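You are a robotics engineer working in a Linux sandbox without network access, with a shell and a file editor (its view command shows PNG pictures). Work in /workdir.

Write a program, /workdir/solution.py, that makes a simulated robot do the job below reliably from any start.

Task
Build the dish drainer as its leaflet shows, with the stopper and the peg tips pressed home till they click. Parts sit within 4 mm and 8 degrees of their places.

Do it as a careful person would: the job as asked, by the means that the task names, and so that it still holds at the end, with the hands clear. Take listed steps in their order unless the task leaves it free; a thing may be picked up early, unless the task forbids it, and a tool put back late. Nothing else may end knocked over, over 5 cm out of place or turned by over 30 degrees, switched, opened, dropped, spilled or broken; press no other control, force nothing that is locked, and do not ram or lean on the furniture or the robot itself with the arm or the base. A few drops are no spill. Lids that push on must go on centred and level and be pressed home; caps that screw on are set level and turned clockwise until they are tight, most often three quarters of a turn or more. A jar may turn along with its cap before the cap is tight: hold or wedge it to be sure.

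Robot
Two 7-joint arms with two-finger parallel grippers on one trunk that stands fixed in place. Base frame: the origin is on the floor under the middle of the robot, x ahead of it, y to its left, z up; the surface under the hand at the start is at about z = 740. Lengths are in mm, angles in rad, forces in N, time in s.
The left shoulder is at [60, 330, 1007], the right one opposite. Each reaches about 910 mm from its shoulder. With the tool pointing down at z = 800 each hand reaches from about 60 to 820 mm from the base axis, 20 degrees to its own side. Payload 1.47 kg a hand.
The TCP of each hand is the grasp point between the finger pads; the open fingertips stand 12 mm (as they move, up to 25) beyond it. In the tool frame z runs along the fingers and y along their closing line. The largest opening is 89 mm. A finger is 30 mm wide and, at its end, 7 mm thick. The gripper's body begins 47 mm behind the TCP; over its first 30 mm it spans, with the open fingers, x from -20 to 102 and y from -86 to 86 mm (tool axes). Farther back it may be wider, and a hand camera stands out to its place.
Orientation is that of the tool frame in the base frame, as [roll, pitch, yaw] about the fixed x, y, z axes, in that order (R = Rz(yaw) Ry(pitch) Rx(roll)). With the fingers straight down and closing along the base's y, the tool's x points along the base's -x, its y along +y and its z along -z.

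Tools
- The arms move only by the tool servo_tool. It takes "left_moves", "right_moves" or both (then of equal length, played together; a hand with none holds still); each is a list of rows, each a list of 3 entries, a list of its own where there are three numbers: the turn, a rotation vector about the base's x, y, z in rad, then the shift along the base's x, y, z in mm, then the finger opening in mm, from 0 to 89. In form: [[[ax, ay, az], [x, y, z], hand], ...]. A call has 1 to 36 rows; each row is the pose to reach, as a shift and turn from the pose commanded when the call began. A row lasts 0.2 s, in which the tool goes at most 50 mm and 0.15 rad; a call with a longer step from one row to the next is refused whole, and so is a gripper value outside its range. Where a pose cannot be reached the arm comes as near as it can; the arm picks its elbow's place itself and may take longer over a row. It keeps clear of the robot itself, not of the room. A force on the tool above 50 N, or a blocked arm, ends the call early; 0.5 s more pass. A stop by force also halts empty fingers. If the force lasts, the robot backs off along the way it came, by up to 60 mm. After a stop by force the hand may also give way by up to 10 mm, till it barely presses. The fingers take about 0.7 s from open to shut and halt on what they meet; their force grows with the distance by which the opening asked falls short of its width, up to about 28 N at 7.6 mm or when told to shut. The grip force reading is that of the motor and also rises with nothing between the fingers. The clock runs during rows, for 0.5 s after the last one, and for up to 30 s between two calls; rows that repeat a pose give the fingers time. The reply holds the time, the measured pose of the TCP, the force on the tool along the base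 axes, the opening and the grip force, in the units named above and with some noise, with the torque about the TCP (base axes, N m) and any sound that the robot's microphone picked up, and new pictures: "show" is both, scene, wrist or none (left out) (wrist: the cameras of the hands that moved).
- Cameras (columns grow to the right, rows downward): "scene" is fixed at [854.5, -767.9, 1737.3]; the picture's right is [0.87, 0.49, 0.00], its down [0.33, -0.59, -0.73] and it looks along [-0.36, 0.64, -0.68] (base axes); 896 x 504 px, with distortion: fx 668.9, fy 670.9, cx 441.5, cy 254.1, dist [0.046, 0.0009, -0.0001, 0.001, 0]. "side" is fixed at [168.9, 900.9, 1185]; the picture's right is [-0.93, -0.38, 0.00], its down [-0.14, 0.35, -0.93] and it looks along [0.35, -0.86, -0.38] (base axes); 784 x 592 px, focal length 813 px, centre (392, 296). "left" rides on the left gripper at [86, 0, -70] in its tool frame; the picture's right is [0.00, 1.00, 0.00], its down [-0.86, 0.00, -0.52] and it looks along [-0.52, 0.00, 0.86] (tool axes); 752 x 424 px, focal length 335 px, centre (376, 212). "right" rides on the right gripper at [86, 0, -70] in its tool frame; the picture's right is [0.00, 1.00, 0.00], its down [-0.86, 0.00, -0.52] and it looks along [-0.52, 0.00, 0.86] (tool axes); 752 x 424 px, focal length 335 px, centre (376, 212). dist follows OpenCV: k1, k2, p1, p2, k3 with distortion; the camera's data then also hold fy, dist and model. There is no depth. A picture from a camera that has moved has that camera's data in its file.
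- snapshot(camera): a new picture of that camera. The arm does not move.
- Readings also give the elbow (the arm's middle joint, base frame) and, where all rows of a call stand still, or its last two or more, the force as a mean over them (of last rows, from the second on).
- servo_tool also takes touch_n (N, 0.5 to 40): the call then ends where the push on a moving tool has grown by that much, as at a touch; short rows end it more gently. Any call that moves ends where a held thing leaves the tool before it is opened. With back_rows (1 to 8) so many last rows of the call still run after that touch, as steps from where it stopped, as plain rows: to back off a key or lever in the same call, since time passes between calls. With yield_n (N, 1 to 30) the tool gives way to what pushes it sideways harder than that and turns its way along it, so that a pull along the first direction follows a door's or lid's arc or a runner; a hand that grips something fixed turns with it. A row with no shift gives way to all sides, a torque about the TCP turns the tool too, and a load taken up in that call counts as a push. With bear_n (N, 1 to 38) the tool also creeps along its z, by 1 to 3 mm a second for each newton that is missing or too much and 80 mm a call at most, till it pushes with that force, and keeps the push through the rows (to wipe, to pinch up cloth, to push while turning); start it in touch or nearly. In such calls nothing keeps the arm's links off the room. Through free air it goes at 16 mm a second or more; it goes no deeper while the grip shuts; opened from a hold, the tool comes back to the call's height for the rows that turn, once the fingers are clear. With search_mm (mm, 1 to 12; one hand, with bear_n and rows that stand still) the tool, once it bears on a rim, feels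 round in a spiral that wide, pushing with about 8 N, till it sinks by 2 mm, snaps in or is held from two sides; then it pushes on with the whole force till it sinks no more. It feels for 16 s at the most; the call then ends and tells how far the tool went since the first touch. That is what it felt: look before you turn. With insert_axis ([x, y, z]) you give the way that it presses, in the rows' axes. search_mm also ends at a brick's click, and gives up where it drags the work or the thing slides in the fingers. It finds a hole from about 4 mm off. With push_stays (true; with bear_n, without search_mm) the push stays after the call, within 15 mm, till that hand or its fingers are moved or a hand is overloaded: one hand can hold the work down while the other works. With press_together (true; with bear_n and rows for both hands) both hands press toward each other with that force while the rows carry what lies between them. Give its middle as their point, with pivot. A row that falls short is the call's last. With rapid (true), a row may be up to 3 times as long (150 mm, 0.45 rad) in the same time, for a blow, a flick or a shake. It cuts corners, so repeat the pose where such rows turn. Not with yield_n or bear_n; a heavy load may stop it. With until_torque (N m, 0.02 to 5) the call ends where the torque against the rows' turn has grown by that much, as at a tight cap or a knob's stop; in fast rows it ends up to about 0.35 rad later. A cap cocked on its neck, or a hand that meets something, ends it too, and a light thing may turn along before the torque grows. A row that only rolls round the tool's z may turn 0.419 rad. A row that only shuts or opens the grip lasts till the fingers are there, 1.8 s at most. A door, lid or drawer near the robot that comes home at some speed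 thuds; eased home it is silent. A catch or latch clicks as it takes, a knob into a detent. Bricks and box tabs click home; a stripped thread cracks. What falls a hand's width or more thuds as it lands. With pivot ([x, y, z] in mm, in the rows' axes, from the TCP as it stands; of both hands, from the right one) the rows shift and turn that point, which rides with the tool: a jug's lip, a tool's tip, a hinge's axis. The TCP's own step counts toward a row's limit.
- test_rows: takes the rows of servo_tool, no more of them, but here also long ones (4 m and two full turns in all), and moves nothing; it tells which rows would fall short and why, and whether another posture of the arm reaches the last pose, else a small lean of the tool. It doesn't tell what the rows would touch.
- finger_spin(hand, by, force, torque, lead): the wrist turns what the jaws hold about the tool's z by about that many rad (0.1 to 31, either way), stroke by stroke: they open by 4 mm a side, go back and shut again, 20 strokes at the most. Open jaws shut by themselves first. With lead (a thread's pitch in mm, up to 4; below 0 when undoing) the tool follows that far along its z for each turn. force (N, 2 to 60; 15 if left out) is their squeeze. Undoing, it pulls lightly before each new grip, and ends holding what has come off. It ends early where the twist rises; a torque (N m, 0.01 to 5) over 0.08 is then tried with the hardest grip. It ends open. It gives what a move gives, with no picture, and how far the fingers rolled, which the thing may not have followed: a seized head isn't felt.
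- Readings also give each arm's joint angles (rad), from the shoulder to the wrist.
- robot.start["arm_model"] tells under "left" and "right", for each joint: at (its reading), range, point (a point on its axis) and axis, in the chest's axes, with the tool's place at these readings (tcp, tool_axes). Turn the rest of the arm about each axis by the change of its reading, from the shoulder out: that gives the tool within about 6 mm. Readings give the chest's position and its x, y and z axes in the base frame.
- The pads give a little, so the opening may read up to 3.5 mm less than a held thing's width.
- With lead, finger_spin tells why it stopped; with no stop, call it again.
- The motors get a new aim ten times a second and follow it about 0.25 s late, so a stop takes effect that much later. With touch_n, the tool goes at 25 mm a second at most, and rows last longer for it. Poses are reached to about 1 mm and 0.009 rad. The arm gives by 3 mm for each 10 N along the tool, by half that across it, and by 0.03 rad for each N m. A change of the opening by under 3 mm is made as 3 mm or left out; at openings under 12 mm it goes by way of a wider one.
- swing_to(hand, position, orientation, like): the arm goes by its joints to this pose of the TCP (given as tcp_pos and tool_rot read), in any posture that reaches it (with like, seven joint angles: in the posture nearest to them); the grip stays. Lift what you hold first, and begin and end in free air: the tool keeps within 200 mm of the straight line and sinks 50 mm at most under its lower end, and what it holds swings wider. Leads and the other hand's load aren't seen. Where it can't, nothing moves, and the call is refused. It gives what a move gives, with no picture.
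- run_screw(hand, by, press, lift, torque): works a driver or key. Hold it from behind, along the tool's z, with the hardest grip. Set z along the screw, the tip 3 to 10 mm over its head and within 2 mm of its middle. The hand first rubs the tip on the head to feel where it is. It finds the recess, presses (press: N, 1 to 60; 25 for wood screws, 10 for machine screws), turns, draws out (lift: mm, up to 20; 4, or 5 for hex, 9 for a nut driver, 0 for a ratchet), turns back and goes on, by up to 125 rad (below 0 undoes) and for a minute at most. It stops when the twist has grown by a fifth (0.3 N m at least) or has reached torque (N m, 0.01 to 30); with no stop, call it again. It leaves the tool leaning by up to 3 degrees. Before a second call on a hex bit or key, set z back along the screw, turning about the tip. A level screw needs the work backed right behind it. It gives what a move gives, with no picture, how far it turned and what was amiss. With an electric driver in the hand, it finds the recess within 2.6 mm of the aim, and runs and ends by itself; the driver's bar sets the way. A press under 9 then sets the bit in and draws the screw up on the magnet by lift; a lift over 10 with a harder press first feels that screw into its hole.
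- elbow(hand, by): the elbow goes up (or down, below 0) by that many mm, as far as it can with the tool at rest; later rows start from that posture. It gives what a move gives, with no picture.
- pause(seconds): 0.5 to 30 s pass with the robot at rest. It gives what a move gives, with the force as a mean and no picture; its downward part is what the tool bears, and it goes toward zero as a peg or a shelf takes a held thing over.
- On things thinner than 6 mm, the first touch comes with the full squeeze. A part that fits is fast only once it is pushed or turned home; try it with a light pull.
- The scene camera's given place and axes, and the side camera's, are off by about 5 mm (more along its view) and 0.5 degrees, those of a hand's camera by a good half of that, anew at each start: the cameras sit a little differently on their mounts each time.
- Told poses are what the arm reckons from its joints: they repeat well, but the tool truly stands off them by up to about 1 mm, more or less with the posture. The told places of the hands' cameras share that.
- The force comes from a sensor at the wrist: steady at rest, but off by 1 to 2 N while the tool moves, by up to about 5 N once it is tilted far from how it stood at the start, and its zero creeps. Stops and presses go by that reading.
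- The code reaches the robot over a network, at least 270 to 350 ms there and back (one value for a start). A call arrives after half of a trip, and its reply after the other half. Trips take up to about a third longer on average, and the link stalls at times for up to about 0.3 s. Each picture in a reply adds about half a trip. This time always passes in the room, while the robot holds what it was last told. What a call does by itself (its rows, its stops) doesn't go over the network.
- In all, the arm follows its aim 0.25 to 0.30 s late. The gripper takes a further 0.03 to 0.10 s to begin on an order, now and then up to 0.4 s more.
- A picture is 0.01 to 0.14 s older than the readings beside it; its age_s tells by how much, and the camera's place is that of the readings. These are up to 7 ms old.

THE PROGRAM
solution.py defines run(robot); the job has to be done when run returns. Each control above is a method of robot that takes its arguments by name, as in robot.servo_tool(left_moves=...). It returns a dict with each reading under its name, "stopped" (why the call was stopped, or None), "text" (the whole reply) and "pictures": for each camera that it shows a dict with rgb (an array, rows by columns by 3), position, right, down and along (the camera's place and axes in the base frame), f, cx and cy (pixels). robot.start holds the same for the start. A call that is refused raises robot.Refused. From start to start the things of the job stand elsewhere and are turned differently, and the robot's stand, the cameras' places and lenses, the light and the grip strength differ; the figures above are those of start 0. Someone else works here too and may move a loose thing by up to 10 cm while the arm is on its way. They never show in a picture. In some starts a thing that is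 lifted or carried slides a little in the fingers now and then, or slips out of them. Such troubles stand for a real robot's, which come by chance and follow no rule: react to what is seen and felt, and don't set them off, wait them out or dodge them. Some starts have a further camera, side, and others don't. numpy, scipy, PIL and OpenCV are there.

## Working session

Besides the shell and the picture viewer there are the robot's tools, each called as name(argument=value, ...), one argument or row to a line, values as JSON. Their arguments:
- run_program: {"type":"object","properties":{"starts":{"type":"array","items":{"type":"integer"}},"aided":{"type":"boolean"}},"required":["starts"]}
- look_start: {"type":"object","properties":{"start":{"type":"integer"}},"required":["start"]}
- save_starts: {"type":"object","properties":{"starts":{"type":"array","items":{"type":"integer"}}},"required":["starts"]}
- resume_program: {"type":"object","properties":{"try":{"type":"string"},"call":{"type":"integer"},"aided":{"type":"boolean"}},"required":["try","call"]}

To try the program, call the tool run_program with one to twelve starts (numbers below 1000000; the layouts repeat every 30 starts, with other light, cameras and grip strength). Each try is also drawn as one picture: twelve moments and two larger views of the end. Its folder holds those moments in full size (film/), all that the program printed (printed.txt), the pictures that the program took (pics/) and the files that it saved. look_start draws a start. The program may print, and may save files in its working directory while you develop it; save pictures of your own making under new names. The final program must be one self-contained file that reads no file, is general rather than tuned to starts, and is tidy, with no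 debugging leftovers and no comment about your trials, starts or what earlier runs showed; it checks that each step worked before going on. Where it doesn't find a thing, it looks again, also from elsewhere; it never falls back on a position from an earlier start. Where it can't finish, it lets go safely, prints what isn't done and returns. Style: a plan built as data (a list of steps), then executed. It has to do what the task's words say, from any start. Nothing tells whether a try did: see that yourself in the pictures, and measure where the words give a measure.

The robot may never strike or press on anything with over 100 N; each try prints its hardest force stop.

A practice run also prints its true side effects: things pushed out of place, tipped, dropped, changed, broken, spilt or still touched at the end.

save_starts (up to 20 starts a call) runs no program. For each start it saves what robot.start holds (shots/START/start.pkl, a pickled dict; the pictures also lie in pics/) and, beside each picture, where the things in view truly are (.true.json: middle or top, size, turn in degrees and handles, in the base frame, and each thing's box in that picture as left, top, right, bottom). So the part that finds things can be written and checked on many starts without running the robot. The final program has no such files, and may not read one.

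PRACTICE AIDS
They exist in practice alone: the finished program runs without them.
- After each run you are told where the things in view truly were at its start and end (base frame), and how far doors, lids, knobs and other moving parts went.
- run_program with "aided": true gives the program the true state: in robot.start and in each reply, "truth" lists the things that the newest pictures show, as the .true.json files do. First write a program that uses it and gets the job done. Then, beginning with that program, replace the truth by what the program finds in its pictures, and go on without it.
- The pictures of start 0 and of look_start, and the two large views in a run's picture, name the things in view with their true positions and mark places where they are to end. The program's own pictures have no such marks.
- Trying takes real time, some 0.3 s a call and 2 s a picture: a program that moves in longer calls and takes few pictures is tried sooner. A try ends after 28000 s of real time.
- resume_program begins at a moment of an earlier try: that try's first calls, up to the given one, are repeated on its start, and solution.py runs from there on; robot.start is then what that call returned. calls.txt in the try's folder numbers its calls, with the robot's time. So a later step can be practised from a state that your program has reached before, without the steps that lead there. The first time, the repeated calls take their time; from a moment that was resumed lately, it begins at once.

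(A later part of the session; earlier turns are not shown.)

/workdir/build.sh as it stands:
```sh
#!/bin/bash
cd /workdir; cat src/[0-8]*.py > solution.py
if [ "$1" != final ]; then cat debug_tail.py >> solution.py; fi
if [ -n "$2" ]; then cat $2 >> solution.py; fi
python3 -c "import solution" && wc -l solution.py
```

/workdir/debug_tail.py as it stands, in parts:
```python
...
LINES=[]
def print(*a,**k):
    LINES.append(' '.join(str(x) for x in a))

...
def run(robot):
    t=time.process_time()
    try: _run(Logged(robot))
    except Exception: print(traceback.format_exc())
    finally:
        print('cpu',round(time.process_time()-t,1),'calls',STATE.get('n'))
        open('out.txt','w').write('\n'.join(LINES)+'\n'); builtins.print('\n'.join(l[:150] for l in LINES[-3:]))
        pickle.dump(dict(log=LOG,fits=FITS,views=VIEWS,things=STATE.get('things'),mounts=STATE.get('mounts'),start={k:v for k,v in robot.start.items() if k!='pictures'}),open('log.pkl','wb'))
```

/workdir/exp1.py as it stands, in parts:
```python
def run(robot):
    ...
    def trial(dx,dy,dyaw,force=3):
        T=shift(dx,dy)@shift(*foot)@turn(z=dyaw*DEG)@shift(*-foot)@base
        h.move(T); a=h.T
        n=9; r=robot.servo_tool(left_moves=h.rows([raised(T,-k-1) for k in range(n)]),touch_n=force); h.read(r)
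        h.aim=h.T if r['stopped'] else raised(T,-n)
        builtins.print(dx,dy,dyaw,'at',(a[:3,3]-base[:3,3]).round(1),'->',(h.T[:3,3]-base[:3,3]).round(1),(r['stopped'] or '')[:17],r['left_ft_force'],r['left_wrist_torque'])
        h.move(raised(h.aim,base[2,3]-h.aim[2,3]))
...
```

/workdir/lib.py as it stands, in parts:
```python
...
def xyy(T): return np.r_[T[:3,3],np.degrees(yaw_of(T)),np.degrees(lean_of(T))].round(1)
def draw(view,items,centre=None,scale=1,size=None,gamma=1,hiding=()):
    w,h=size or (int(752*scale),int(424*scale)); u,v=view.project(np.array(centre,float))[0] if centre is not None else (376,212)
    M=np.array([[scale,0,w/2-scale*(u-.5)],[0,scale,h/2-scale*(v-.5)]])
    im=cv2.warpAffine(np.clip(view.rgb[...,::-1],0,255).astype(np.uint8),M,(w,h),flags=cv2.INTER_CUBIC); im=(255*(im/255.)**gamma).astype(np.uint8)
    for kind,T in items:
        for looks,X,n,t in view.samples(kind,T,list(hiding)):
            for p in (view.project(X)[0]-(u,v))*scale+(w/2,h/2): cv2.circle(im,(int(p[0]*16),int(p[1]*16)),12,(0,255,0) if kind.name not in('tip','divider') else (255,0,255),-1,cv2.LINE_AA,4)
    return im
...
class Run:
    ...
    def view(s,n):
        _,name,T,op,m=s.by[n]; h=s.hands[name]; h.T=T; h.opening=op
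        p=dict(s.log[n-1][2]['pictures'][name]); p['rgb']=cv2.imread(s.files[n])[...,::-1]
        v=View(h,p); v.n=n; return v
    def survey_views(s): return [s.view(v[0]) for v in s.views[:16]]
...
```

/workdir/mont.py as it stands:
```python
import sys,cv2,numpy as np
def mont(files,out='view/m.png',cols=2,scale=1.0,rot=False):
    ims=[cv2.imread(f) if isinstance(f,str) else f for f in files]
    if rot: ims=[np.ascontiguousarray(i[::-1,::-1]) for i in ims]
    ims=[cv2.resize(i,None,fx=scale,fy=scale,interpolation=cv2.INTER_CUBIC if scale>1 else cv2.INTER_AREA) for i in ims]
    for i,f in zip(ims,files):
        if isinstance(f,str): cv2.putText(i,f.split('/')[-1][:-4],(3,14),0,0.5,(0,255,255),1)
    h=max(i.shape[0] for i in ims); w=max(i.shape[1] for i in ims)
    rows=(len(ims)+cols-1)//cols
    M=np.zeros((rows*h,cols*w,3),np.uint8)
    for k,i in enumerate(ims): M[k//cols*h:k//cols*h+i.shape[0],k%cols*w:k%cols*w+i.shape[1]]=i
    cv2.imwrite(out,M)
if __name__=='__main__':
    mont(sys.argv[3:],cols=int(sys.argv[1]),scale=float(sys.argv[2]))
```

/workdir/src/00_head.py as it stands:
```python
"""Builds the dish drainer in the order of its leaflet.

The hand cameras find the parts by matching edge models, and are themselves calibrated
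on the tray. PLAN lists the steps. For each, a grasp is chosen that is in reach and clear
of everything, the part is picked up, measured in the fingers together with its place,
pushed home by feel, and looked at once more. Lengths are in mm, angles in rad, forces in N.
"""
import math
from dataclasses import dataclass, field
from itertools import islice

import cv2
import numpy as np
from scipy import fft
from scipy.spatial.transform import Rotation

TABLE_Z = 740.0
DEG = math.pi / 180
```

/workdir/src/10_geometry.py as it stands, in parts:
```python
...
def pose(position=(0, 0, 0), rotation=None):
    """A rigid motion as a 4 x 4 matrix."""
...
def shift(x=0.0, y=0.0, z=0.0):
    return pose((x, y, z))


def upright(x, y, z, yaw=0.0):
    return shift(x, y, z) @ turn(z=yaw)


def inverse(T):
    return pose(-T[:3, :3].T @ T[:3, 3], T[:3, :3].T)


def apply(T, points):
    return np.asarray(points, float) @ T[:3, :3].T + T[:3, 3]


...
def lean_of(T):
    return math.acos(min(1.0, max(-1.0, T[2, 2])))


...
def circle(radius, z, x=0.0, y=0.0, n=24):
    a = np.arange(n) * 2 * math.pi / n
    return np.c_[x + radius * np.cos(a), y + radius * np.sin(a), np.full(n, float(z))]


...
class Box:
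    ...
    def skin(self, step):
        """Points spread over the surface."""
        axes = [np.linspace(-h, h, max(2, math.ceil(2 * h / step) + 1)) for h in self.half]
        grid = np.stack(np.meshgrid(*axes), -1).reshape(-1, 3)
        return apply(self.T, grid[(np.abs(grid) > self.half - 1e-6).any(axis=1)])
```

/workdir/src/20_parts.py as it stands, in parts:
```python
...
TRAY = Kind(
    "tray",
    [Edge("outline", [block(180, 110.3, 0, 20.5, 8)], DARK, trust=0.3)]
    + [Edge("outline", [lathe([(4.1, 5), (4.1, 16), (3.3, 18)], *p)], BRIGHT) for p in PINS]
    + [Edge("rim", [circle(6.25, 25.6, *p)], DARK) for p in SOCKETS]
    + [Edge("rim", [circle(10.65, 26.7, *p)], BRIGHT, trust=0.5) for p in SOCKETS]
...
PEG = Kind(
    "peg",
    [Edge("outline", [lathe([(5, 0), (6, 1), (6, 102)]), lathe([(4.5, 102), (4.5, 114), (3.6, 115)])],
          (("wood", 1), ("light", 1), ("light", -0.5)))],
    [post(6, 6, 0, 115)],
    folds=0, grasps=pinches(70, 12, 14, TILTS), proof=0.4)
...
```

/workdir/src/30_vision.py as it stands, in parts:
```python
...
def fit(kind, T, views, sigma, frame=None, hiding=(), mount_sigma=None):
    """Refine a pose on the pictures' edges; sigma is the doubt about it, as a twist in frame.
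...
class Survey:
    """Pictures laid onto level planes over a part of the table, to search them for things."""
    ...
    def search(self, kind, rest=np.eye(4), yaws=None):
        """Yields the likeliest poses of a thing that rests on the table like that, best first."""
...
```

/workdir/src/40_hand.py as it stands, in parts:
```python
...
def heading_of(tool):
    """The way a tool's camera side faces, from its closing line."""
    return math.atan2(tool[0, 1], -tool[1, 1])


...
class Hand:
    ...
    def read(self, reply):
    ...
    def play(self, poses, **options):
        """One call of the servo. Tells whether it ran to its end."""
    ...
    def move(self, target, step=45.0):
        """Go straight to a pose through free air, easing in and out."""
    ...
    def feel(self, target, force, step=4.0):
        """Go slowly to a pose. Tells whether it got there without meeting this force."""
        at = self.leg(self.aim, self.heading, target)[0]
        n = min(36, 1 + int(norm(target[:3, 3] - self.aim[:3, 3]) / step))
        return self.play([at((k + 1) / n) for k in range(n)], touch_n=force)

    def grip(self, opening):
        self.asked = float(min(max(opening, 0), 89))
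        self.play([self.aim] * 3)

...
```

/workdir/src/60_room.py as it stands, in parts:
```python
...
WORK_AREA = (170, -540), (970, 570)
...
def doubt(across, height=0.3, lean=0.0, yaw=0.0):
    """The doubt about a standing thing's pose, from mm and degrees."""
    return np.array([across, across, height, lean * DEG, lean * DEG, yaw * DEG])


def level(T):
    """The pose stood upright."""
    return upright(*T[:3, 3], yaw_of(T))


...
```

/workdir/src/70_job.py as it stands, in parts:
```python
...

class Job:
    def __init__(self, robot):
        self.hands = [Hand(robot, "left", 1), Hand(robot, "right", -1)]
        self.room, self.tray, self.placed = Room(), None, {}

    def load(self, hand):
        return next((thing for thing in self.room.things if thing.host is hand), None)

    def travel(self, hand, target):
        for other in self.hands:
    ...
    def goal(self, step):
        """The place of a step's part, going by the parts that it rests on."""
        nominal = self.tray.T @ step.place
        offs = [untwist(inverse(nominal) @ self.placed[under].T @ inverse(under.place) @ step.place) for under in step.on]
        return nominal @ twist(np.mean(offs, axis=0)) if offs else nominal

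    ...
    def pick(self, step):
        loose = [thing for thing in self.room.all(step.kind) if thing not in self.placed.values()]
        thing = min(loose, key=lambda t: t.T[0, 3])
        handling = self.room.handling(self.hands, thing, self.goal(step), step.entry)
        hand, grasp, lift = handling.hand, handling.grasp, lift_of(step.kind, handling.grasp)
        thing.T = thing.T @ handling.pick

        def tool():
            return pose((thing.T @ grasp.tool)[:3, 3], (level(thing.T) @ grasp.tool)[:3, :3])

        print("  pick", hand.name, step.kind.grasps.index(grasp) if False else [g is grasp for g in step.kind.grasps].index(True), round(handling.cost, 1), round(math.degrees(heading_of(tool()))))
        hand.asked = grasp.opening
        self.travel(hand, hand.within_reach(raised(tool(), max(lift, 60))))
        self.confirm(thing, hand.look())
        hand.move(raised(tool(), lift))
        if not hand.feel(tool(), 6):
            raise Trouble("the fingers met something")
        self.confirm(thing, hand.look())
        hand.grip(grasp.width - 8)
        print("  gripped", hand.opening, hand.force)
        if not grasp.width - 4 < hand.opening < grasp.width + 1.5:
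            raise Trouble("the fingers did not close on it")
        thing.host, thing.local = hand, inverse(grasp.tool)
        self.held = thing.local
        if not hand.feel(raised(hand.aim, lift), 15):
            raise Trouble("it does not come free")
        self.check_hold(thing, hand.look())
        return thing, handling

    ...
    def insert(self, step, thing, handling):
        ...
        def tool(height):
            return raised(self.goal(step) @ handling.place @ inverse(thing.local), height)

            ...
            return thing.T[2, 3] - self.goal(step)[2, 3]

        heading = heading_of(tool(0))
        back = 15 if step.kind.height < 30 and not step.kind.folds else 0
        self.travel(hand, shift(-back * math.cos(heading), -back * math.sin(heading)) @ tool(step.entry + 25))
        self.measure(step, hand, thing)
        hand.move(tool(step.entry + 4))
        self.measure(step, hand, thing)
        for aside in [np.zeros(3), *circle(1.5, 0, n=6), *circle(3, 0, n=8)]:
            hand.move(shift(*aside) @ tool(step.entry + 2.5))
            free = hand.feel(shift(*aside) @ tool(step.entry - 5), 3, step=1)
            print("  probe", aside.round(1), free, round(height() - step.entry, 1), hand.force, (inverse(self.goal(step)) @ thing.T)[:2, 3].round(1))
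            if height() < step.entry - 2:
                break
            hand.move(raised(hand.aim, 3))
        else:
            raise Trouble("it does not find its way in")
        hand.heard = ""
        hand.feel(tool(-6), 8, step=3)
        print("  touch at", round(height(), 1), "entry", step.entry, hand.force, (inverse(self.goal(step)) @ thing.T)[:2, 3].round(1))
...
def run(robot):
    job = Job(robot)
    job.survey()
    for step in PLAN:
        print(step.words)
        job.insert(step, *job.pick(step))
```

```bash
cd /workdir; python3 - <<'E'
s=open('src/70_job.py').read()
s=s.replace('''        hand.grip(grasp.width - 8)
''','''        hand.grip(grasp.width - 8, level(thing.T) @ grasp.tool)
''')
s=s.replace('''        for aside in [np.zeros(3), *circle(1.5, 0, n=6), *circle(3, 0, n=8)]:
            hand.move(shift(*aside) @ tool(step.entry + 2.5))
            free = hand.feel(shift(*aside) @ tool(step.entry - 5), 3, step=1)
            print("  probe", aside.round(1), free,''','''        length = step.kind.skin[:, :2].max()
        near = upright(*self.goal(step)[:3, 3], heading) @ shift(x=length)
        for ahead, aside, swing in [n for n in NUDGES if step.kind.folds or not n[2]][:25]:
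            nudge = near @ upright(ahead, aside, 0, swing / (2 * length)) @ inverse(near)
            hand.move(nudge @ tool(step.entry + 2.5))
            free = hand.feel(nudge @ tool(step.entry - 5), 3, step=1)
            print("  probe", ahead, aside, swing, free,''')
s=s.replace('''class Job:
''','''NUDGES = sorted(product(1.3 * np.arange(-3, 4), 1.3 * np.arange(-2, 3), 1.6 * np.arange(-2, 3)),
                key=lambda n: n[0] ** 2 + 1.5 * n[1] ** 2 + 0.5 * n[2] ** 2)


class Job:
''')
s=s.replace("        job.insert(step, *job.pick(step))","""        try:
            job.insert(step, *job.pick(step))
        except Trouble:
            robot.snapshot(camera="scene")
            raise""")
open('src/70_job.py','w').write(s)
s=open('src/40_hand.py').read()
s=s.replace('''    def grip(self, opening):
        self.asked = float(min(max(opening, 0), 89))
        self.play([self.aim] * 3)''','''    def grip(self, opening, at=None):
        self.asked = float(min(max(opening, 0), 89))
        self.play([self.aim if at is None else at] * 4)''')
open('src/40_hand.py','w').write(s)
s=open('src/00_head.py').read()
s=s.replace("import islice","import islice, product")
open('src/00_head.py','w').write(s)
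s=open('debug_tail.py').read()
s=s.replace("builtins.print('\\n'.join(l[:150] for l in LINES[-3:]))","builtins.print(STATE.get('end'),LINES[-1])").replace("    except Exception: print(traceback.format_exc())","    except Exception as e: STATE['end']=repr(e); print(traceback.format_exc())")
open('debug_tail.py','w').write(s)
E
./build.sh
```

```text
1247 solution.py
```

run_program(
  starts=[0,1,2,3],
)

```text
start 0: the program ran to its end; ended at 783 s after 416 calls; force stops 0; side effects: none; picture: runs/011_start0/film.png
truly, at the start (base frame, mm): bamboo rail middle [284.0, 254.0, 750.0], turned -93.0 degrees; bamboo rail middle [276.0, -55.0, 750.0], turned -104.0 degrees; plate hoop middle [405.0, 379.0, 794.0], turned 4.0 degrees; plate hoop middle [441.0, 381.0, 794.0], turned 4.0 degrees; plate hoop middle [477.0, 384.0, 794.0], turned 4.0 degrees; plate hoop middle [513.0, 387.0, 794.0], turned 4.0 degrees; plate hoop middle [549.0, 389.0, 794.0], turned 4.0 degrees; plate hoop middle [585.0, 392.0, 794.0], turned 4.0 degrees; glass peg middle [485.0, -259.0, 801.0], turned 93.0 degrees; glass peg middle [440.0, -261.0, 801.0], turned 93.0 degrees; glass peg middle [395.0, -264.0, 801.0], turned 93.0 degrees; cream cutlery holder middle [502.0, -124.0, 790.0], turned -109.0 degrees; divider middle [529.0, -257.0, 800.0], turned -87.0 degrees; divider middle [574.0, -255.0, 800.0], turned -87.0 degrees; peg tip middle [358.0, -327.0, 750.0], turned -158.0 degrees; peg tip middle [360.0, -154.0, 750.0], turned -176.0 degrees
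truly, at the end (base frame, mm): bamboo rail middle [401.0, 183.0, 755.0], turned -90.0 degrees; bamboo rail middle [502.0, 183.0, 755.0], turned -90.0 degrees; plate hoop middle [452.0, 256.0, 795.0], turned -90.0 degrees; plate hoop middle [451.0, 227.0, 795.0], turned -90.0 degrees; plate hoop middle [451.0, 197.0, 795.0], turned -90.0 degrees; plate hoop middle [451.0, 169.0, 795.0], turned -90.0 degrees; plate hoop middle [451.0, 139.0, 795.0], turned -91.0 degrees; plate hoop middle [452.0, 109.0, 795.0], turned -90.0 degrees; glass peg middle [484.0, -259.0, 801.0], turned 93.0 degrees; glass peg middle [452.0, 41.0, 802.0], turned 134.0 degrees; glass peg middle [523.0, 40.0, 802.0], turned 136.0 degrees; cream cutlery holder middle [494.0, -25.0, 795.0], turned -90.0 degrees; divider middle [511.0, -25.0, 805.0], turned -90.0 degrees; divider middle [475.0, -24.0, 805.0], turned -90.0 degrees; peg tip middle [358.0, -327.0, 750.0], turned -158.0 degrees; peg tip middle [360.0, -154.0, 750.0], turned -176.0 degrees
Trouble('the peg is not where it was') cpu 48.4 calls 416

start 1: the program ran to its end; ended at 59 s after 24 calls; force stops 0; side effects: none; picture: runs/011_start1/film.png
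truly, at the start (base frame, mm): bamboo rail middle [334.0, 241.0, 750.0], turned -107.0 degrees; bamboo rail middle [316.0, -30.0, 750.0], turned -95.0 degrees; plate hoop middle [446.0, 374.0, 794.0], turned -9.0 degrees; plate hoop middle [482.0, 368.0, 794.0], turned -9.0 degrees; plate hoop middle [517.0, 362.0, 794.0], turned -9.0 degrees; plate hoop middle [553.0, 356.0, 794.0], turned -9.0 degrees; plate hoop middle [588.0, 351.0, 794.0], turned -9.0 degrees; plate hoop middle [624.0, 345.0, 794.0], turned -9.0 degrees; glass peg middle [531.0, -304.0, 801.0], turned 87.0 degrees; glass peg middle [486.0, -301.0, 801.0], turned 87.0 degrees; glass peg middle [441.0, -299.0, 801.0], turned 87.0 degrees; cream cutlery holder middle [584.0, -199.0, 790.0], turned 91.0 degrees; divider middle [575.0, -306.0, 800.0], turned -93.0 degrees; divider middle [619.0, -309.0, 800.0], turned -93.0 degrees; peg tip middle [319.0, -197.0, 750.0], turned 26.0 degrees; peg tip middle [286.0, -350.0, 750.0], turned -61.0 degrees
truly, at the end (base frame, mm): bamboo rail middle [334.0, 241.0, 750.0], turned -107.0 degrees; bamboo rail middle [316.0, -30.0, 750.0], turned -95.0 degrees; plate hoop middle [446.0, 374.0, 794.0], turned -9.0 degrees; plate hoop middle [482.0, 368.0, 794.0], turned -9.0 degrees; plate hoop middle [517.0, 362.0, 794.0], turned -9.0 degrees; plate hoop middle [553.0, 356.0, 794.0], turned -9.0 degrees; plate hoop middle [588.0, 351.0, 794.0], turned -9.0 degrees; plate hoop middle [624.0, 345.0, 794.0], turned -9.0 degrees; glass peg middle [531.0, -304.0, 801.0], turned 87.0 degrees; glass peg middle [486.0, -301.0, 801.0], turned 87.0 degrees; glass peg middle [441.0, -299.0, 801.0], turned 87.0 degrees; cream cutlery holder middle [584.0, -199.0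, 790.0], turned 91.0 degrees; divider middle [575.0, -306.0, 800.0], turned -93.0 degrees; divider middle [619.0, -309.0, 800.0], turned -93.0 degrees; peg tip middle [319.0, -197.0, 750.0], turned 26.0 degrees; peg tip middle [286.0, -350.0, 750.0], turned -61.0 degrees
IndexError('list index out of range') cpu 2.2 calls 24

start 2: the program ran to its end; ended at 148 s after 54 calls; force stops 0; side effects: none; picture: runs/011_start2/film.png
truly, at the start (base frame, mm): bamboo rail middle [323.0, 164.0, 750.0], turned -78.0 degrees; bamboo rail middle [357.0, -245.0, 750.0], turned -179.0 degrees; plate hoop middle [453.0, 264.0, 794.0], turned -8.0 degrees; plate hoop middle [489.0, 259.0, 794.0], turned -8.0 degrees; plate hoop middle [525.0, 254.0, 794.0], turned -8.0 degrees; plate hoop middle [560.0, 249.0, 794.0], turned -8.0 degrees; plate hoop middle [596.0, 244.0, 794.0], turned -8.0 degrees; plate hoop middle [632.0, 239.0, 794.0], turned -8.0 degrees; glass peg middle [510.0, -365.0, 801.0], turned 89.0 degrees; glass peg middle [465.0, -364.0, 801.0], turned 89.0 degrees; glass peg middle [420.0, -363.0, 801.0], turned 89.0 degrees; cream cutlery holder middle [600.0, -275.0, 790.0], turned -88.0 degrees; divider middle [554.0, -366.0, 800.0], turned -91.0 degrees; divider middle [599.0, -368.0, 800.0], turned -91.0 degrees; peg tip middle [316.0, -167.0, 750.0], turned -88.0 degrees; peg tip middle [345.0, -413.0, 750.0], turned -132.0 degrees
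truly, at the end (base frame, mm): bamboo rail middle [323.0, 164.0, 750.0], turned -78.0 degrees; bamboo rail middle [357.0, -245.0, 750.0], turned -179.0 degrees; plate hoop middle [453.0, 264.0, 794.0], turned -8.0 degrees; plate hoop middle [489.0, 259.0, 794.0], turned -8.0 degrees; plate hoop middle [525.0, 254.0, 794.0], turned -8.0 degrees; plate hoop middle [560.0, 249.0, 794.0], turned -8.0 degrees; plate hoop middle [596.0, 244.0, 794.0], turned -8.0 degrees; plate hoop middle [632.0, 239.0, 794.0], turned -8.0 degrees; glass peg middle [510.0, -365.0, 801.0], turned 89.0 degrees; glass peg middle [465.0, -364.0, 801.0], turned 89.0 degrees; glass peg middle [420.0, -363.0, 801.0], turned 89.0 degrees; cream cutlery holder middle [600.0, -275.0, 790.0], turned -88.0 degrees; divider middle [554.0, -366.0, 800.0], turned -91.0 degrees; divider middle [599.0, -368.0, 800.0], turned -91.0 degrees; peg tip middle [316.0, -167.0, 750.0], turned -88.0 degrees; peg tip middle [345.0, -413.0, 750.0], turned -132.0 degrees
Trouble('the left hand fell short of its aim') cpu 23.3 calls 54

start 3: the program ran to its end; ended at 154 s after 54 calls; force stops 0; side effects: none; picture: runs/011_start3/film.png
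truly, at the start (base frame, mm): bamboo rail middle [358.0, 226.0, 750.0], turned -86.0 degrees; bamboo rail middle [301.0, -114.0, 750.0], turned -96.0 degrees; plate hoop middle [417.0, 323.0, 794.0], turned -1.0 degrees; plate hoop middle [453.0, 323.0, 794.0], turned -1.0 degrees; plate hoop middle [489.0, 322.0, 794.0], turned -1.0 degrees; plate hoop middle [525.0, 322.0, 794.0], turned -1.0 degrees; plate hoop middle [561.0, 321.0, 794.0], turned -1.0 degrees; plate hoop middle [597.0, 321.0, 794.0], turned -1.0 degrees; glass peg middle [428.0, -337.0, 801.0], turned 93.0 degrees; glass peg middle [383.0, -339.0, 801.0], turned 93.0 degrees; glass peg middle [338.0, -341.0, 801.0], turned 93.0 degrees; cream cutlery holder middle [600.0, -214.0, 790.0], turned -86.0 degrees; divider middle [472.0, -335.0, 800.0], turned -87.0 degrees; divider middle [517.0, -333.0, 800.0], turned -87.0 degrees; peg tip middle [321.0, 62.0, 750.0], turned 133.0 degrees; peg tip middle [375.0, -434.0, 750.0], turned -83.0 degrees
truly, at the end (base frame, mm): bamboo rail middle [358.0, 226.0, 750.0], turned -86.0 degrees; bamboo rail middle [301.0, -114.0, 750.0], turned -96.0 degrees; plate hoop middle [417.0, 323.0, 794.0], turned -1.0 degrees; plate hoop middle [453.0, 323.0, 794.0], turned -1.0 degrees; plate hoop middle [489.0, 322.0, 794.0], turned -1.0 degrees; plate hoop middle [525.0, 322.0, 794.0], turned -1.0 degrees; plate hoop middle [561.0, 321.0, 794.0], turned -1.0 degrees; plate hoop middle [597.0, 321.0, 794.0], turned -1.0 degrees; glass peg middle [428.0, -337.0, 801.0], turned 93.0 degrees; glass peg middle [383.0, -339.0, 801.0], turned 93.0 degrees; glass peg middle [338.0, -341.0, 801.0], turned 93.0 degrees; cream cutlery holder middle [600.0, -214.0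, 790.0], turned -86.0 degrees; divider middle [472.0, -335.0, 800.0], turned -87.0 degrees; divider middle [517.0, -333.0, 800.0], turned -87.0 degrees; peg tip middle [321.0, 62.0, 750.0], turned 133.0 degrees; peg tip middle [375.0, -434.0, 750.0], turned -83.0 degrees
Trouble('the left hand fell short of its aim') cpu 23.5 calls 54
```

```bash
cd /workdir; for d in runs/011_*; do echo == $d; grep -v " fit \|stop: stopped in row\|found\|gripped\|^  File\|^    \S\|~~\|touch at\|seen at" $d/out.txt | cut -c1-90 | tr -s ' ' | tr '\n' '|' | sed 's/|\([a-z]\)/\n\1/g' ; echo; done
```

```text
== runs/011_start0
 mount [ 1.65 -2.77 1.05 -0.58 1.48 -1.85]| mount [ 0.14 1.53 -0.89 -1.32 5.24 1.49]
stopper in the drain| pick left 1 1.1 -75| probe 0.0 0.0 0.0 False -3.2 [-0.2 0.1 1. ] [0.2 0.3]| #71 heard: snap| pressed to -1.4 [-2.8 2.3 2.5] snap| rests [-0.5 -0.8 0. ] [ 0. 0.1 -0.1]
rail 1 on its pins| pick right 0 2.1 76| probe 0.0 0.0 0.0 True -4.7 [ 0.3 0.5 -0.5] [0.1 0.2]| pressed to 0.2 [0.1 0.2 0.3] | rests [-0.3 0.5 0.1] [-0. 0.1 -0.1]
rail 2 on its pins| pick right 0 1.9 87| probe 0.0 0.0 0.0 True -4.6 [-0.4 2.6 -0.1] [-0.4 0. ]| pressed to 0.1 [-0.2 0.1 0.9] | rests [-0.6 0.3 0.1] [ 0.2 0.1 -0.1]
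hoop 1 in the rails| pick left 0 1.3 94| probe 0.0 0.0 0.0 False -0.3 [-0.4 0. 0. ] [0.1 0.3]| probe 0.0 0.0 -1.6 False -0.2 [-0.4 -0.1 0.3] [0.1 0.2]| probe 0.0 0.0 1.6 True -5.0 [-0.2 -0.1 -0.4] [-0.1 -0.5]| pressed to 0.9 [-0.8 -0.4 0.6] | rests [1. 0.7 0.7] [-0. 0. -0.1]
hoop 2 in the rails| pick left 0 2.1 94| probe 0.0 0.0 0.0 False -0.4 [-0.3 -0.1 0.2] [-0.1 0.2]| probe 0.0 0.0 -1.6 False -0.3 [-0.4 -0.2 0.4] [-0.6 0.3]| probe 0.0 0.0 1.6 True -5.7 [-0.2 -0.5 -0.1] [ 0.6 -0.5]| pressed to 0.6 [-0.6 -0.1 -0.1] | rests [0.6 0.1 0.5] [-0.2 -0. -0.2]
hoop 3 in the rails| pick left 0 2.3 94| probe 0.0 0.0 0.0 True -5.7 [-0.2 -0.1 -0.3] [-0.2 0.9]| pressed to 0.5 [-0.9 -0.5 1.1] | rests [ 0.8 -0.1 0. ] [-0.3 -0.1 0. ]
hoop 4 in the rails| pick left 0 2.4 94| probe 0.0 0.0 0.0 True -5.4 [ 0. -1. -0.3] [-0.2 0.7]| pressed to 0.6 [-0.9 -0.3 1.2] | rests [ 0.8 -0. 0.4] [-0.4 -0.1 0.1]
hoop 5 in the rails| pick left 0 2.3 94| probe 0.0 0.0 0.0 True -4.7 [-0.3 -0.1 -0.1] [0.3 0.2]| pressed to 0.6 [-0.1 -0.1 0.3] | rests [ 0.2 -0.7 0.6] [-0.6 0.2 -0.1]
hoop 6 in the rails| pick left 0 2.4 93| probe 0.0 0.0 0.0 True -5.4 [-0.2 0.2 -0.2] [0.2 0. ]| pressed to 0.3 [-0.5 -0.4 0.7] | rests [0.7 0.5 0.3] [ 2. -1. -0.4]
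cutlery holder in its seat| pick left 0 0.4 -19| probe 0.0 0.0 0.0 True -4.8 [-0.8 0.3 -1.1] [0.2 0.1]| pressed to -0.5 [-0.5 0.2 0.1] | rests [-1. 0.4 -0.8] [-0.4 0.7 0.1]
divider 1 in the holder| pick right 0 2.1 93| probe 0.0 0.0 0.0 False 0.8 [ 0. -0.3 0.7] [1.2 0.6]| probe 0.0 0.0 -1.6 False 0.1 [0. 0.1 0.5] [0.3 2.3]| probe 0.0 0.0 1.6 False 0.6 [ 0.1 -0.2 0.7] [1.4 0.4]| probe -1.3 0.0 0.0 True -5.7 [ 1. 0.3 -0.1] [-0.8 1. ]| pressed to 2.2 [0.7 0.5 0.6] | rests [-1.7 0.4 1.1] [-0.4 0.6 0. ]
divider 2 in the holder| pick right 0 2.1 93| probe 0.0 0.0 0.0 True -5.0 [ 0.3 -0.2 -0.3] [ 0.7 -0.3]| pressed to 1.6 [ 0. -1.2 1.1] | rests [0.3 0.9 1.2] [ 0.2 0.2 -0.1]
peg 1 in its socket| pick right 0 0.1 18| probe 0.0 0.0 0.0 True -5.1 [1. 0.3 0.1] [0.5 0.1]| pressed to 0.1 [0. 0.7 0.5] | rests [ 0.3 -1. 0.6] [0.2 0.5 0.1]
peg 2 in its socket| pick right 0 0.1 18| probe 0.0 0.0 0.0 False -3.7 [ 1.2 -0.6 0.3] [-0.1 1.7]| pressed to -0.2 [3.4 0.1 0.2] | rests [-8.6 -0.7 -0. ] [-0.5 -0.1 0.1]
peg 3 in its socket| pick right 0 0.0 3|Traceback (most recent call last):|<run_path>.Trouble: the peg is not where it was|
cpu 48.4 calls 416|
== runs/011_start1
 mount [0. 0. 0. 0. 0. 0.]| mount [0. 0. 0. 0. 0. 0.]|Traceback (most recent call last):|IndexError: list index out of range|
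cpu 2.2 calls 24|
== runs/011_start2
 mount [-2.81 -2.28 -0.38 0.06 -3.22 5.06]| mount [ 0.16 -0.73 -2.76 -3.17 -3.22 -6.19]
stopper in the drain| pick left 1 1.1 -60|Traceback (most recent call last):|<run_path>.Trouble: the left hand fell short of its aim|
cpu 23.3 calls 54|
== runs/011_start3
 mount [-5.05 -0.88 -0.56 0.17 2.72 -3.37]| mount [ 0.89 -0.36 -0.66 3.6 -1.22 -7.64]
stopper in the drain| pick left 0 1.2 -105|Traceback (most recent call last):|<run_path>.Trouble: the left hand fell short of its aim|
cpu 23.5 calls 54|
```

```bash
cd /workdir; sed -n '/^peg 1/,$p' runs/011_start0/out.txt | grep "fit peg " | cut -c1-120; python3 - <<'E'
from lib import *
for s in (2,3):
    r=Run('011_start%d'%s); name,k,rep=r.log[-2]; print(rep['left_tcp_pos'],rep['left_joint angles'],rep['stopped'],[l for l in rep['text'].split('\n') if not l.startswith(('left_','right_','chest','t:'))], k['left_moves'][-1])
r=Run('011_start0')
ns=sorted({f[0] for f in r.fits if f[1]=='peg'})
ims=[]
for n in ns[:12]+ns[-2:]:
    f=[f for f in r.fits if f[0]==n and f[1]=='peg'][-1]
    im=draw(r.view(n),[(PEG,f[3])],centre=apply(f[3],(0,0,60)),scale=1.5,size=(270,480)); cv2.putText(im,str(n),(3,14),0,.5,(0,255,0)); ims.append(im)
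mont(ims,cols=7)
r=Run('011_start1'); vs=r.survey_views(); S=Survey(vs,*WORK_AREA)
for T in islice(S.search(TRAY,yaws=np.arange(-125,-55,1.0)*DEG),3):
    f=fit(TRAY,T,vs,doubt(3,yaw=2)); print(xyy(T),xyy(f.T),f.support,f.count)
E
```

```text
    #364 fit peg block [ 484.5 -259.6  740.     2.6    0. ] d=[0.7 0.2 0. ] [-0.  -0.  -0.1] sup 0.97 n 77
    #364 fit peg       [ 394.5 -263.5  744.    17.6    0.1] d=[-0.   0.2 -0. ] [-0.1  0.1 -0. ] sup 0.88 n 66
    #367 fit peg block [ 484.1 -259.7  740.2    2.6    0. ] d=[-0.3 -0.1  0.1] [-0.  0. -0.] sup 0.97 n 45
    #367 fit peg       [ 394.2 -263.7  744.1   17.6    0.1] d=[-0.  -0.1 -0. ] [-0.  0. -0.] sup 0.90 n 132
    #370 fit peg       [ 393.4 -263.6  799.8   17.5    0.4] d=[-0.8  0.   0.5] [-0.1  0.6  0. ] sup 0.77 n 83
    #370 fit peg       [ 393.5 -263.6  799.5   17.5    0.1] d=[-0.7  0.1  0.2] [-0.1  0.2  0. ] sup 0.82 n 85
    #374 fit peg       [522.9  40.2 791.8  59.9   0.5] d=[-1.   0.1 -0.5] [-0.1 -0.3 -0. ] sup 0.86 n 88
    #374 fit peg       [523.1  40.5 792.5  59.9   0.2] d=[-0.6  0.1  0.2] [-0.   0.1 -0. ] sup 0.88 n 85
    #376 fit peg       [523.8  39.4 771.1  59.9   0.4] d=[-0.8  0.1 -0.3] [-0.  -0.1 -0. ] sup 0.88 n 87
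    #376 fit peg       [523.9  39.7 771.6  59.9   0.2] d=[-0.5  0.1  0.2] [-0.   0.1 -0. ] sup 0.89 n 85
    #381 fit peg       [524.1  41.4 744.7  60.    0.2] d=[-0.3 -0.  -0.4] [0.  0.3 0. ] sup 0.89 n 63
    #384 fit peg       [522.8  39.4 745.7 -90.   12.9] d=[0.8 1.4 1.4] [0.3 0.8 0. ] sup 0.94 n 67
    #388 fit peg block [ 483.9 -259.5  740.2    2.6    0. ] d=[-0.3  0.2  0. ] [-0.   0.  -0.1] sup 0.96 n 115
    #388 fit peg       [ 438.8 -261.3  744.2   17.6    0.1] d=[-0.   0.3 -0. ] [-0.   0.1 -0. ] sup 0.77 n 66
    #391 fit peg block [ 484.  -259.5  740.3    2.5    0. ] d=[ 0.2 -0.   0.1] [-0. -0. -0.] sup 0.94 n 70
    #391 fit peg       [ 439.1 -261.3  744.3   17.5    0.1] d=[ 0.1 -0.1 -0. ] [ 0. -0. -0.] sup 0.89 n 133
    #394 fit peg       [ 434.4 -262.   801.8   17.5    4.1] d=[-3.9  0.4  2.3] [-0.   3.8 -0. ] sup 0.58 n 80
    #394 fit peg       [ 438.5 -260.9  799.4   17.5    0.1] d=[ 0.4  0.2 -0.1] [ 0.  -0.2 -0. ] sup 0.70 n 86
    #398 fit peg       [451.6  39.6 792.1  60.3   0.2] d=[ 0.2  0.1 -0.5] [-0.1 -0.5 -0. ] sup 0.90 n 88
    #398 fit peg       [451.6  39.8 792.5  60.3   0.2] d=[ 0.4  0.1 -0. ] [-0.1 -0.2 -0. ] sup 0.89 n 86
    #400 fit peg       [450.3  39.4 771.   60.3   0.2] d=[ 0.5  0.1 -0.2] [-0.1 -0.4  0. ] sup 0.90 n 87
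    #400 fit peg       [450.3  39.5 771.2  60.3   0.2] d=[ 0.5  0.1 -0. ] [-0.1 -0.2  0. ] sup 0.88 n 86
    #405 fit peg       [451.1  40.6 745.5  59.6   0.6] d=[ 0.4 -0.4  0.6] [-0.  -0.2  0. ] sup 0.74 n 64
    #408 fit peg       [448.5  48.4 745.2 -90.1  37.5] d=[0.3 0.5 0. ] [-3.7  1.5 -0. ] sup 0.23 n 47
    #412 fit peg block [ 484.2 -259.2  740.2    2.5    0. ] d=[ 0.2  0.3 -0.1] [ 0.  0. -0.] sup 0.95 n 136
    #412 fit peg       [ 483.9 -258.7  744.3    2.5    1.6] d=[-0.3  0.5  0. ] [ 0.1 -1.6 -0. ] sup 0.55 n 70
    #415 fit peg block [ 483.6 -259.4  740.2    2.5    0. ] d=[-0.6 -0.2 -0. ] [-0.   0.   0.1] sup 0.92 n 100
    #415 fit peg       [ 483.3 -258.3  744.2    2.6    3.6] d=[0.1 0.6 0. ] [ 3.3  0.6 -0. ] sup 0.24 n 134
[433.3, -114.8, 935.6] [3.058, -1.045, -1.616, 1.548, -1.026, 1.52, -0.731] None ['left hand out of reach, approached as far as the arm can: row 4 (row 4: joint 1 at its end (1 is at the shoulder); short by 7.0 mm and 0.035 rad)', "left joints allow a turn about the tool's z of: [2.269, -3.665]"] [[-0.1859858828684476, 0.023385578293133296, 1.297527997529556], [-125.10404306212655, -215.9074594795154, 0.0], 28]
[409.7, -116.7, 935.8] [3.061, -1.005, -1.62, 1.604, -1.004, 1.51, -0.639] None ['left hand out of reach, approached as far as the arm can: row 4 (row 4: joint 1 at its end (1 is at the shoulder); short by 20.0 mm and 0.035 rad)', "left joints allow a turn about the tool's z of: [2.443, -3.665]"] [[0.0005570286982966975, -0.0011096349217577424, 0.445125166042686], [-129.9686920871593, -220.550015475044, 0.0], 28]
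[505.  75. 740. -90.   0.] [503.3  72.2 738.7 -89.8   0. ] 0.426207173568178 2678
```

View /workdir/view/m.png

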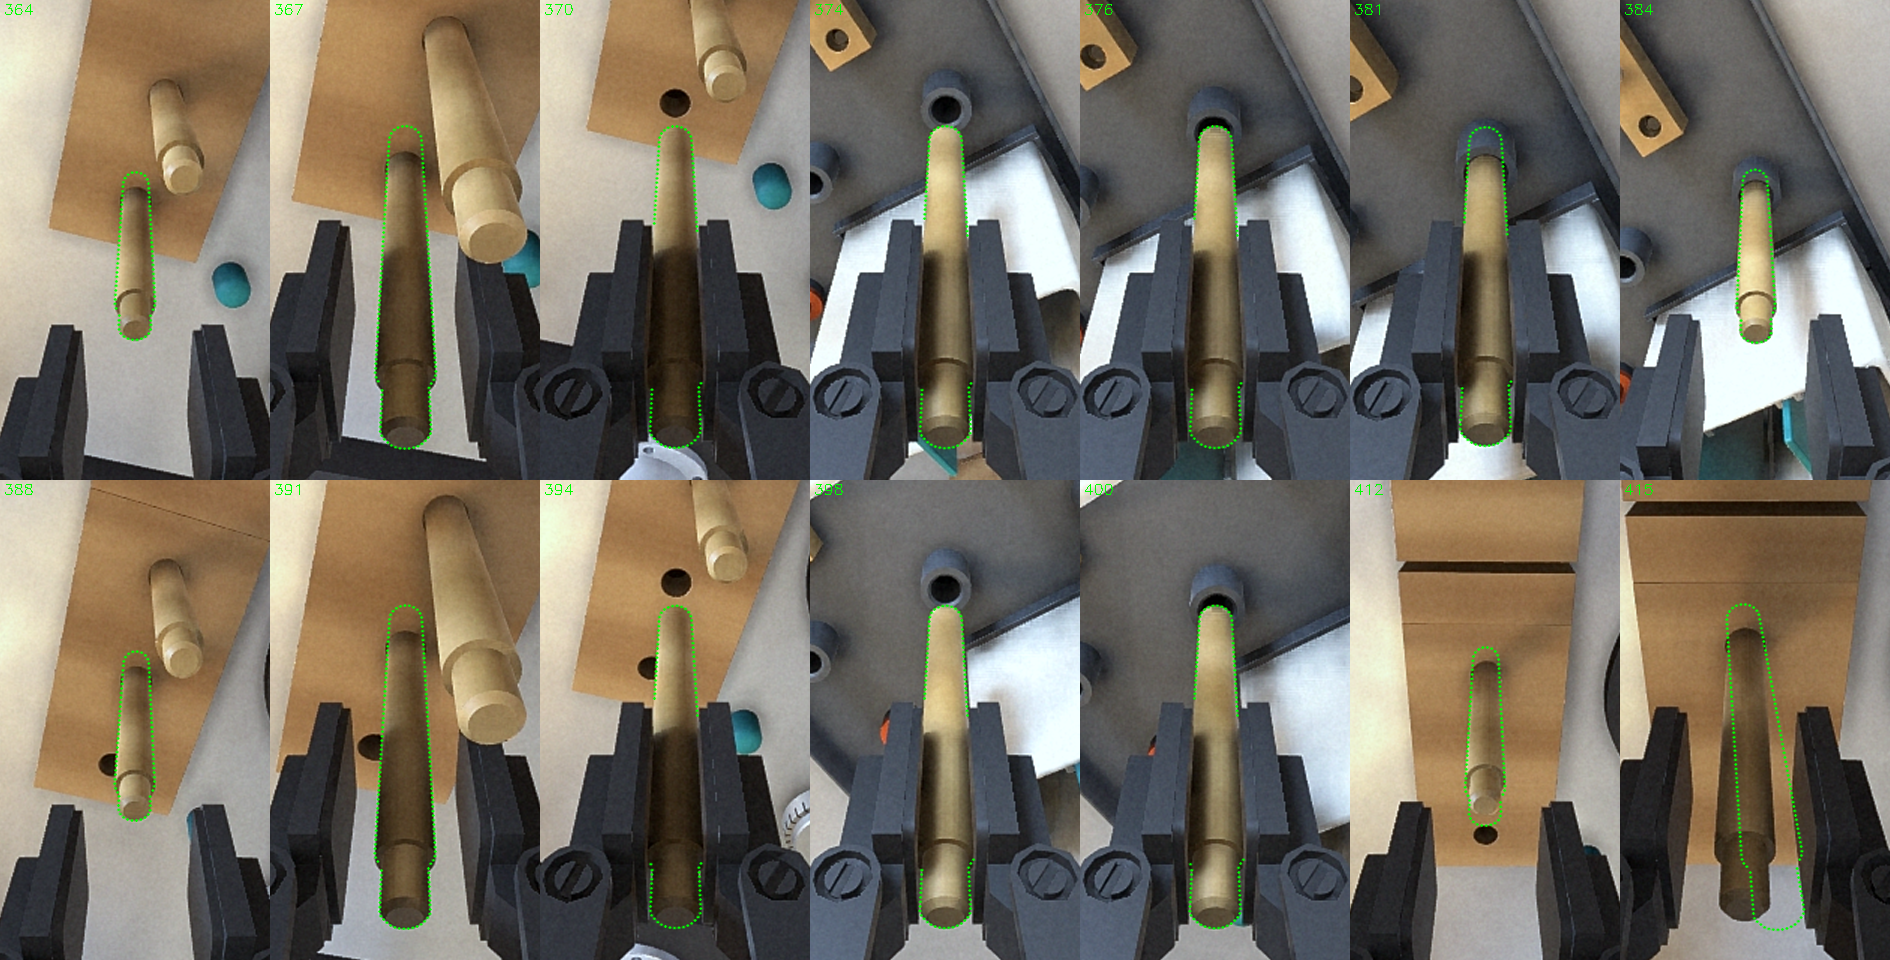

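```bash
cd /workdir; python3 - <<'E'
from lib import *
r=Run('011_start0')
f=[f for f in r.fits if f[1]=='peg'][-1]; print('det',np.linalg.det(f[2][:3,:3]))
for s,hi in ((3,60),(0,135)):
  r=Run('011_start%d'%s)
  for n,(name,k,rep) in enumerate(r.log[:hi],1):
    h='left' if ('left_moves' in k or k.get('hand')=='left') else 'right'
    if name in('snapshot','test_rows') or 'touch_n' in k or (name=='servo_tool' and len(k[h+'_moves'])<6) or (h=='right' and s==3) or n<16: continue
    T=pose(rep[h+'_tcp_pos'],Rotation.from_euler('xyz',rep[h+'_tool_rot']).as_matrix())
    print(n,name[:5],h[0],np.round(rep[h+'_tcp_pos']),round(np.degrees(heading_of(T))),round(180-np.degrees(lean_of(T))),np.round(rep[h+'_joint angles'],1),np.round(rep[h+'_elbow']))
E
```

```text
det 1.0000000001016855
16 swing l [ 310.  545. 1018.] 40 0 [-0.7 -0.5 -0.   2.4 -0.   1.3 -0. ] [ -15.  270. 1289.]
41 servo l [ 539.   80. 1017.] 59 0 [-0.3  0.3  0.9  1.6 -0.2  1.3  1.7] [ 188.  322. 1276.]
45 servo l [485.  18. 939.] -5 25 [-0.3  0.   1.   2.2 -0.5  0.6  1. ] [ 110.  299. 1299.]
47 servo l [469.  96. 939.] -55 55 [ 1.7 -0.7 -1.3  2.8  0.1 -0.2 -0.9] [ 136.  494. 1244.]
51 servo l [453. -42. 935.] -130 0 [ 2.9 -0.5 -2.   1.8 -0.5  1.2 -1.2] [ 234.  317. 1248.]
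53 servo l [ 410. -117.  936.] -122 0 [ 3.1 -1.  -1.6  1.6 -1.   1.5 -0.6] [ 312.  298. 1162.]
16 swing l [ 310.  545. 1017.] 40 0 [-0.7 -0.5 -0.   2.4 -0.   1.3 -0. ] [ -15.  268. 1288.]
17 servo r [ 388. -374. 1035.] 0 31 [-0.2 -1.   0.1  2.8  0.2  0.8 -0.3] [-145. -277. 1216.]
19 servo r [ 363. -150. 1035.] 0 31 [-0.1 -1.   0.7  2.7  0.4  0.9  0.3] [-161. -278. 1199.]
21 servo r [ 555. -130. 1033.] 0 51 [-0.7 -0.5  1.2  2.5  0.2  0.1  0.4] [   1. -213. 1274.]
23 servo r [ 554. -340. 1033.] 0 51 [-0.  -0.4  0.1  2.6  0.3 -0.  -0.3] [   9. -325. 1300.]
25 servo r [ 472.  -90. 1033.] 72 26 [ 0.6 -0.2 -0.2  2.2  0.4  0.9 -1. ] [  51. -347. 1304.]
26 servo r [ 389.  160. 1033.] 144 0 [ 0.9  0.4  0.1  1.3 -0.   1.4 -1.5] [ 158. -198. 1255.]
30 servo r [447. 101. 939.] 79 25 [ 0.8  0.2  0.   2.   0.4  0.6 -0.9] [ 133. -257. 1286.]
32 servo r [340.  56. 938.] 29 55 [-0.3 -0.6  1.5  2.8  0.4 -0.3  0.5] [ -80. -235. 1252.]
36 servo r [500.  63. 935.] -46 0 [-1.6 -0.8  2.   1.5  0.7  1.3  1.1] [ 113. -113. 1204.]
39 servo r [ 310. -545. 1017.] -40 0 [-0.9 -0.5  0.2  2.4  0.1  1.3 -0.1] [  10. -244. 1287.]
40 swing r [ 310. -545. 1017.] -40 0 [-0.7 -0.5 -0.   2.4 -0.   1.3  0. ] [ -15. -270. 1289.]
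41 servo l [ 482.  182. 1017.] 66 0 [-0.5 -0.1  0.8  2.   0.1  1.2  1.4] [  73.  294. 1302.]
45 servo l [436. 114. 939.] 1 25 [-0.2 -0.4  0.8  2.6  0.1  0.5  0.6] [ -15.  282. 1291.]
47 servo l [495. 160. 939.] -49 55 [ 1.5 -0.7 -1.4  2.8 -0.1 -0.2 -0.8] [ 106.  509. 1241.]
51 servo l [410.  53. 936.] -124 0 [ 2.2 -0.3 -1.4  2.2 -0.4  1.1 -1.2] [ 151.  371. 1287.]
53 servo l [ 270. -329.  936.] -75 10 [ 1.6  0.8 -0.6  1.2  0.5  1.1 -0.3] [  75.   96. 1190.]
63 servo l [378. -14. 838.] -45 10 [ 1.7  0.2 -0.8  2.4  0.2  0.5 -0.1] [  91.  247. 1291.]
76 servo l [ 389.  -23. 1017.] -45 10 [ 1.7 -0.2 -0.8  2.1 -0.2  1.   0.2] [ 100.  338. 1302.]
77 servo l [ 310.  545. 1017.] 40 0 [ 0.6 -1.  -0.9  2.3 -0.7  1.6  0.7] [-105.  506. 1182.]
78 swing l [ 310.  545. 1018.] 40 0 [-0.7 -0.5 -0.   2.4 -0.   1.3 -0. ] [ -16.  270. 1289.]
79 servo r [ 276.  -55. 1017.] 76 0 [ 0.2 -0.5  0.6  2.3  0.3  1.3 -0.7] [ -53. -324. 1282.]
80 servo r [275. -55. 829.] 76 0 [ 0.1 -0.2  0.8  2.6  0.2  0.7 -0.6] [  30. -297. 1301.]
89 servo r [502. 181. 829.] 90 0 [ 0.5  1.   0.6  1.1 -0.5  1.2 -0.5] [ 277. -176. 1141.]
103 servo r [283. 254. 829.] 87 0 [ 0.7  0.8  0.7  1.5 -0.5  1.1 -0. ] [ 216. -150. 1186.]
112 servo r [401. 182. 829.] 90 0 [ 0.5  0.7  0.6  1.5 -0.5  1.  -0.3] [ 246. -193. 1195.]
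125 servo r [ 402.  182. 1017.] 90 0 [ 0.5  0.6  0.7  1.2 -0.4  1.5 -0.4] [ 212. -200. 1228.]
126 servo r [ 310. -546. 1017.] -40 0 [-0.6 -0.5 -0.1  2.4 -0.1  1.3  0.1] [ -26. -284. 1288.]
127 swing r [ 310. -546. 1017.] -40 0 [-0.7 -0.5 -0.   2.4 -0.   1.3  0. ] [ -16. -272. 1289.]
128 servo l [ 401.  414. 1017.] 94 0 [-0.7 -0.5  0.4  2.3  0.2  1.3  1.2] [   6.  255. 1290.]
```

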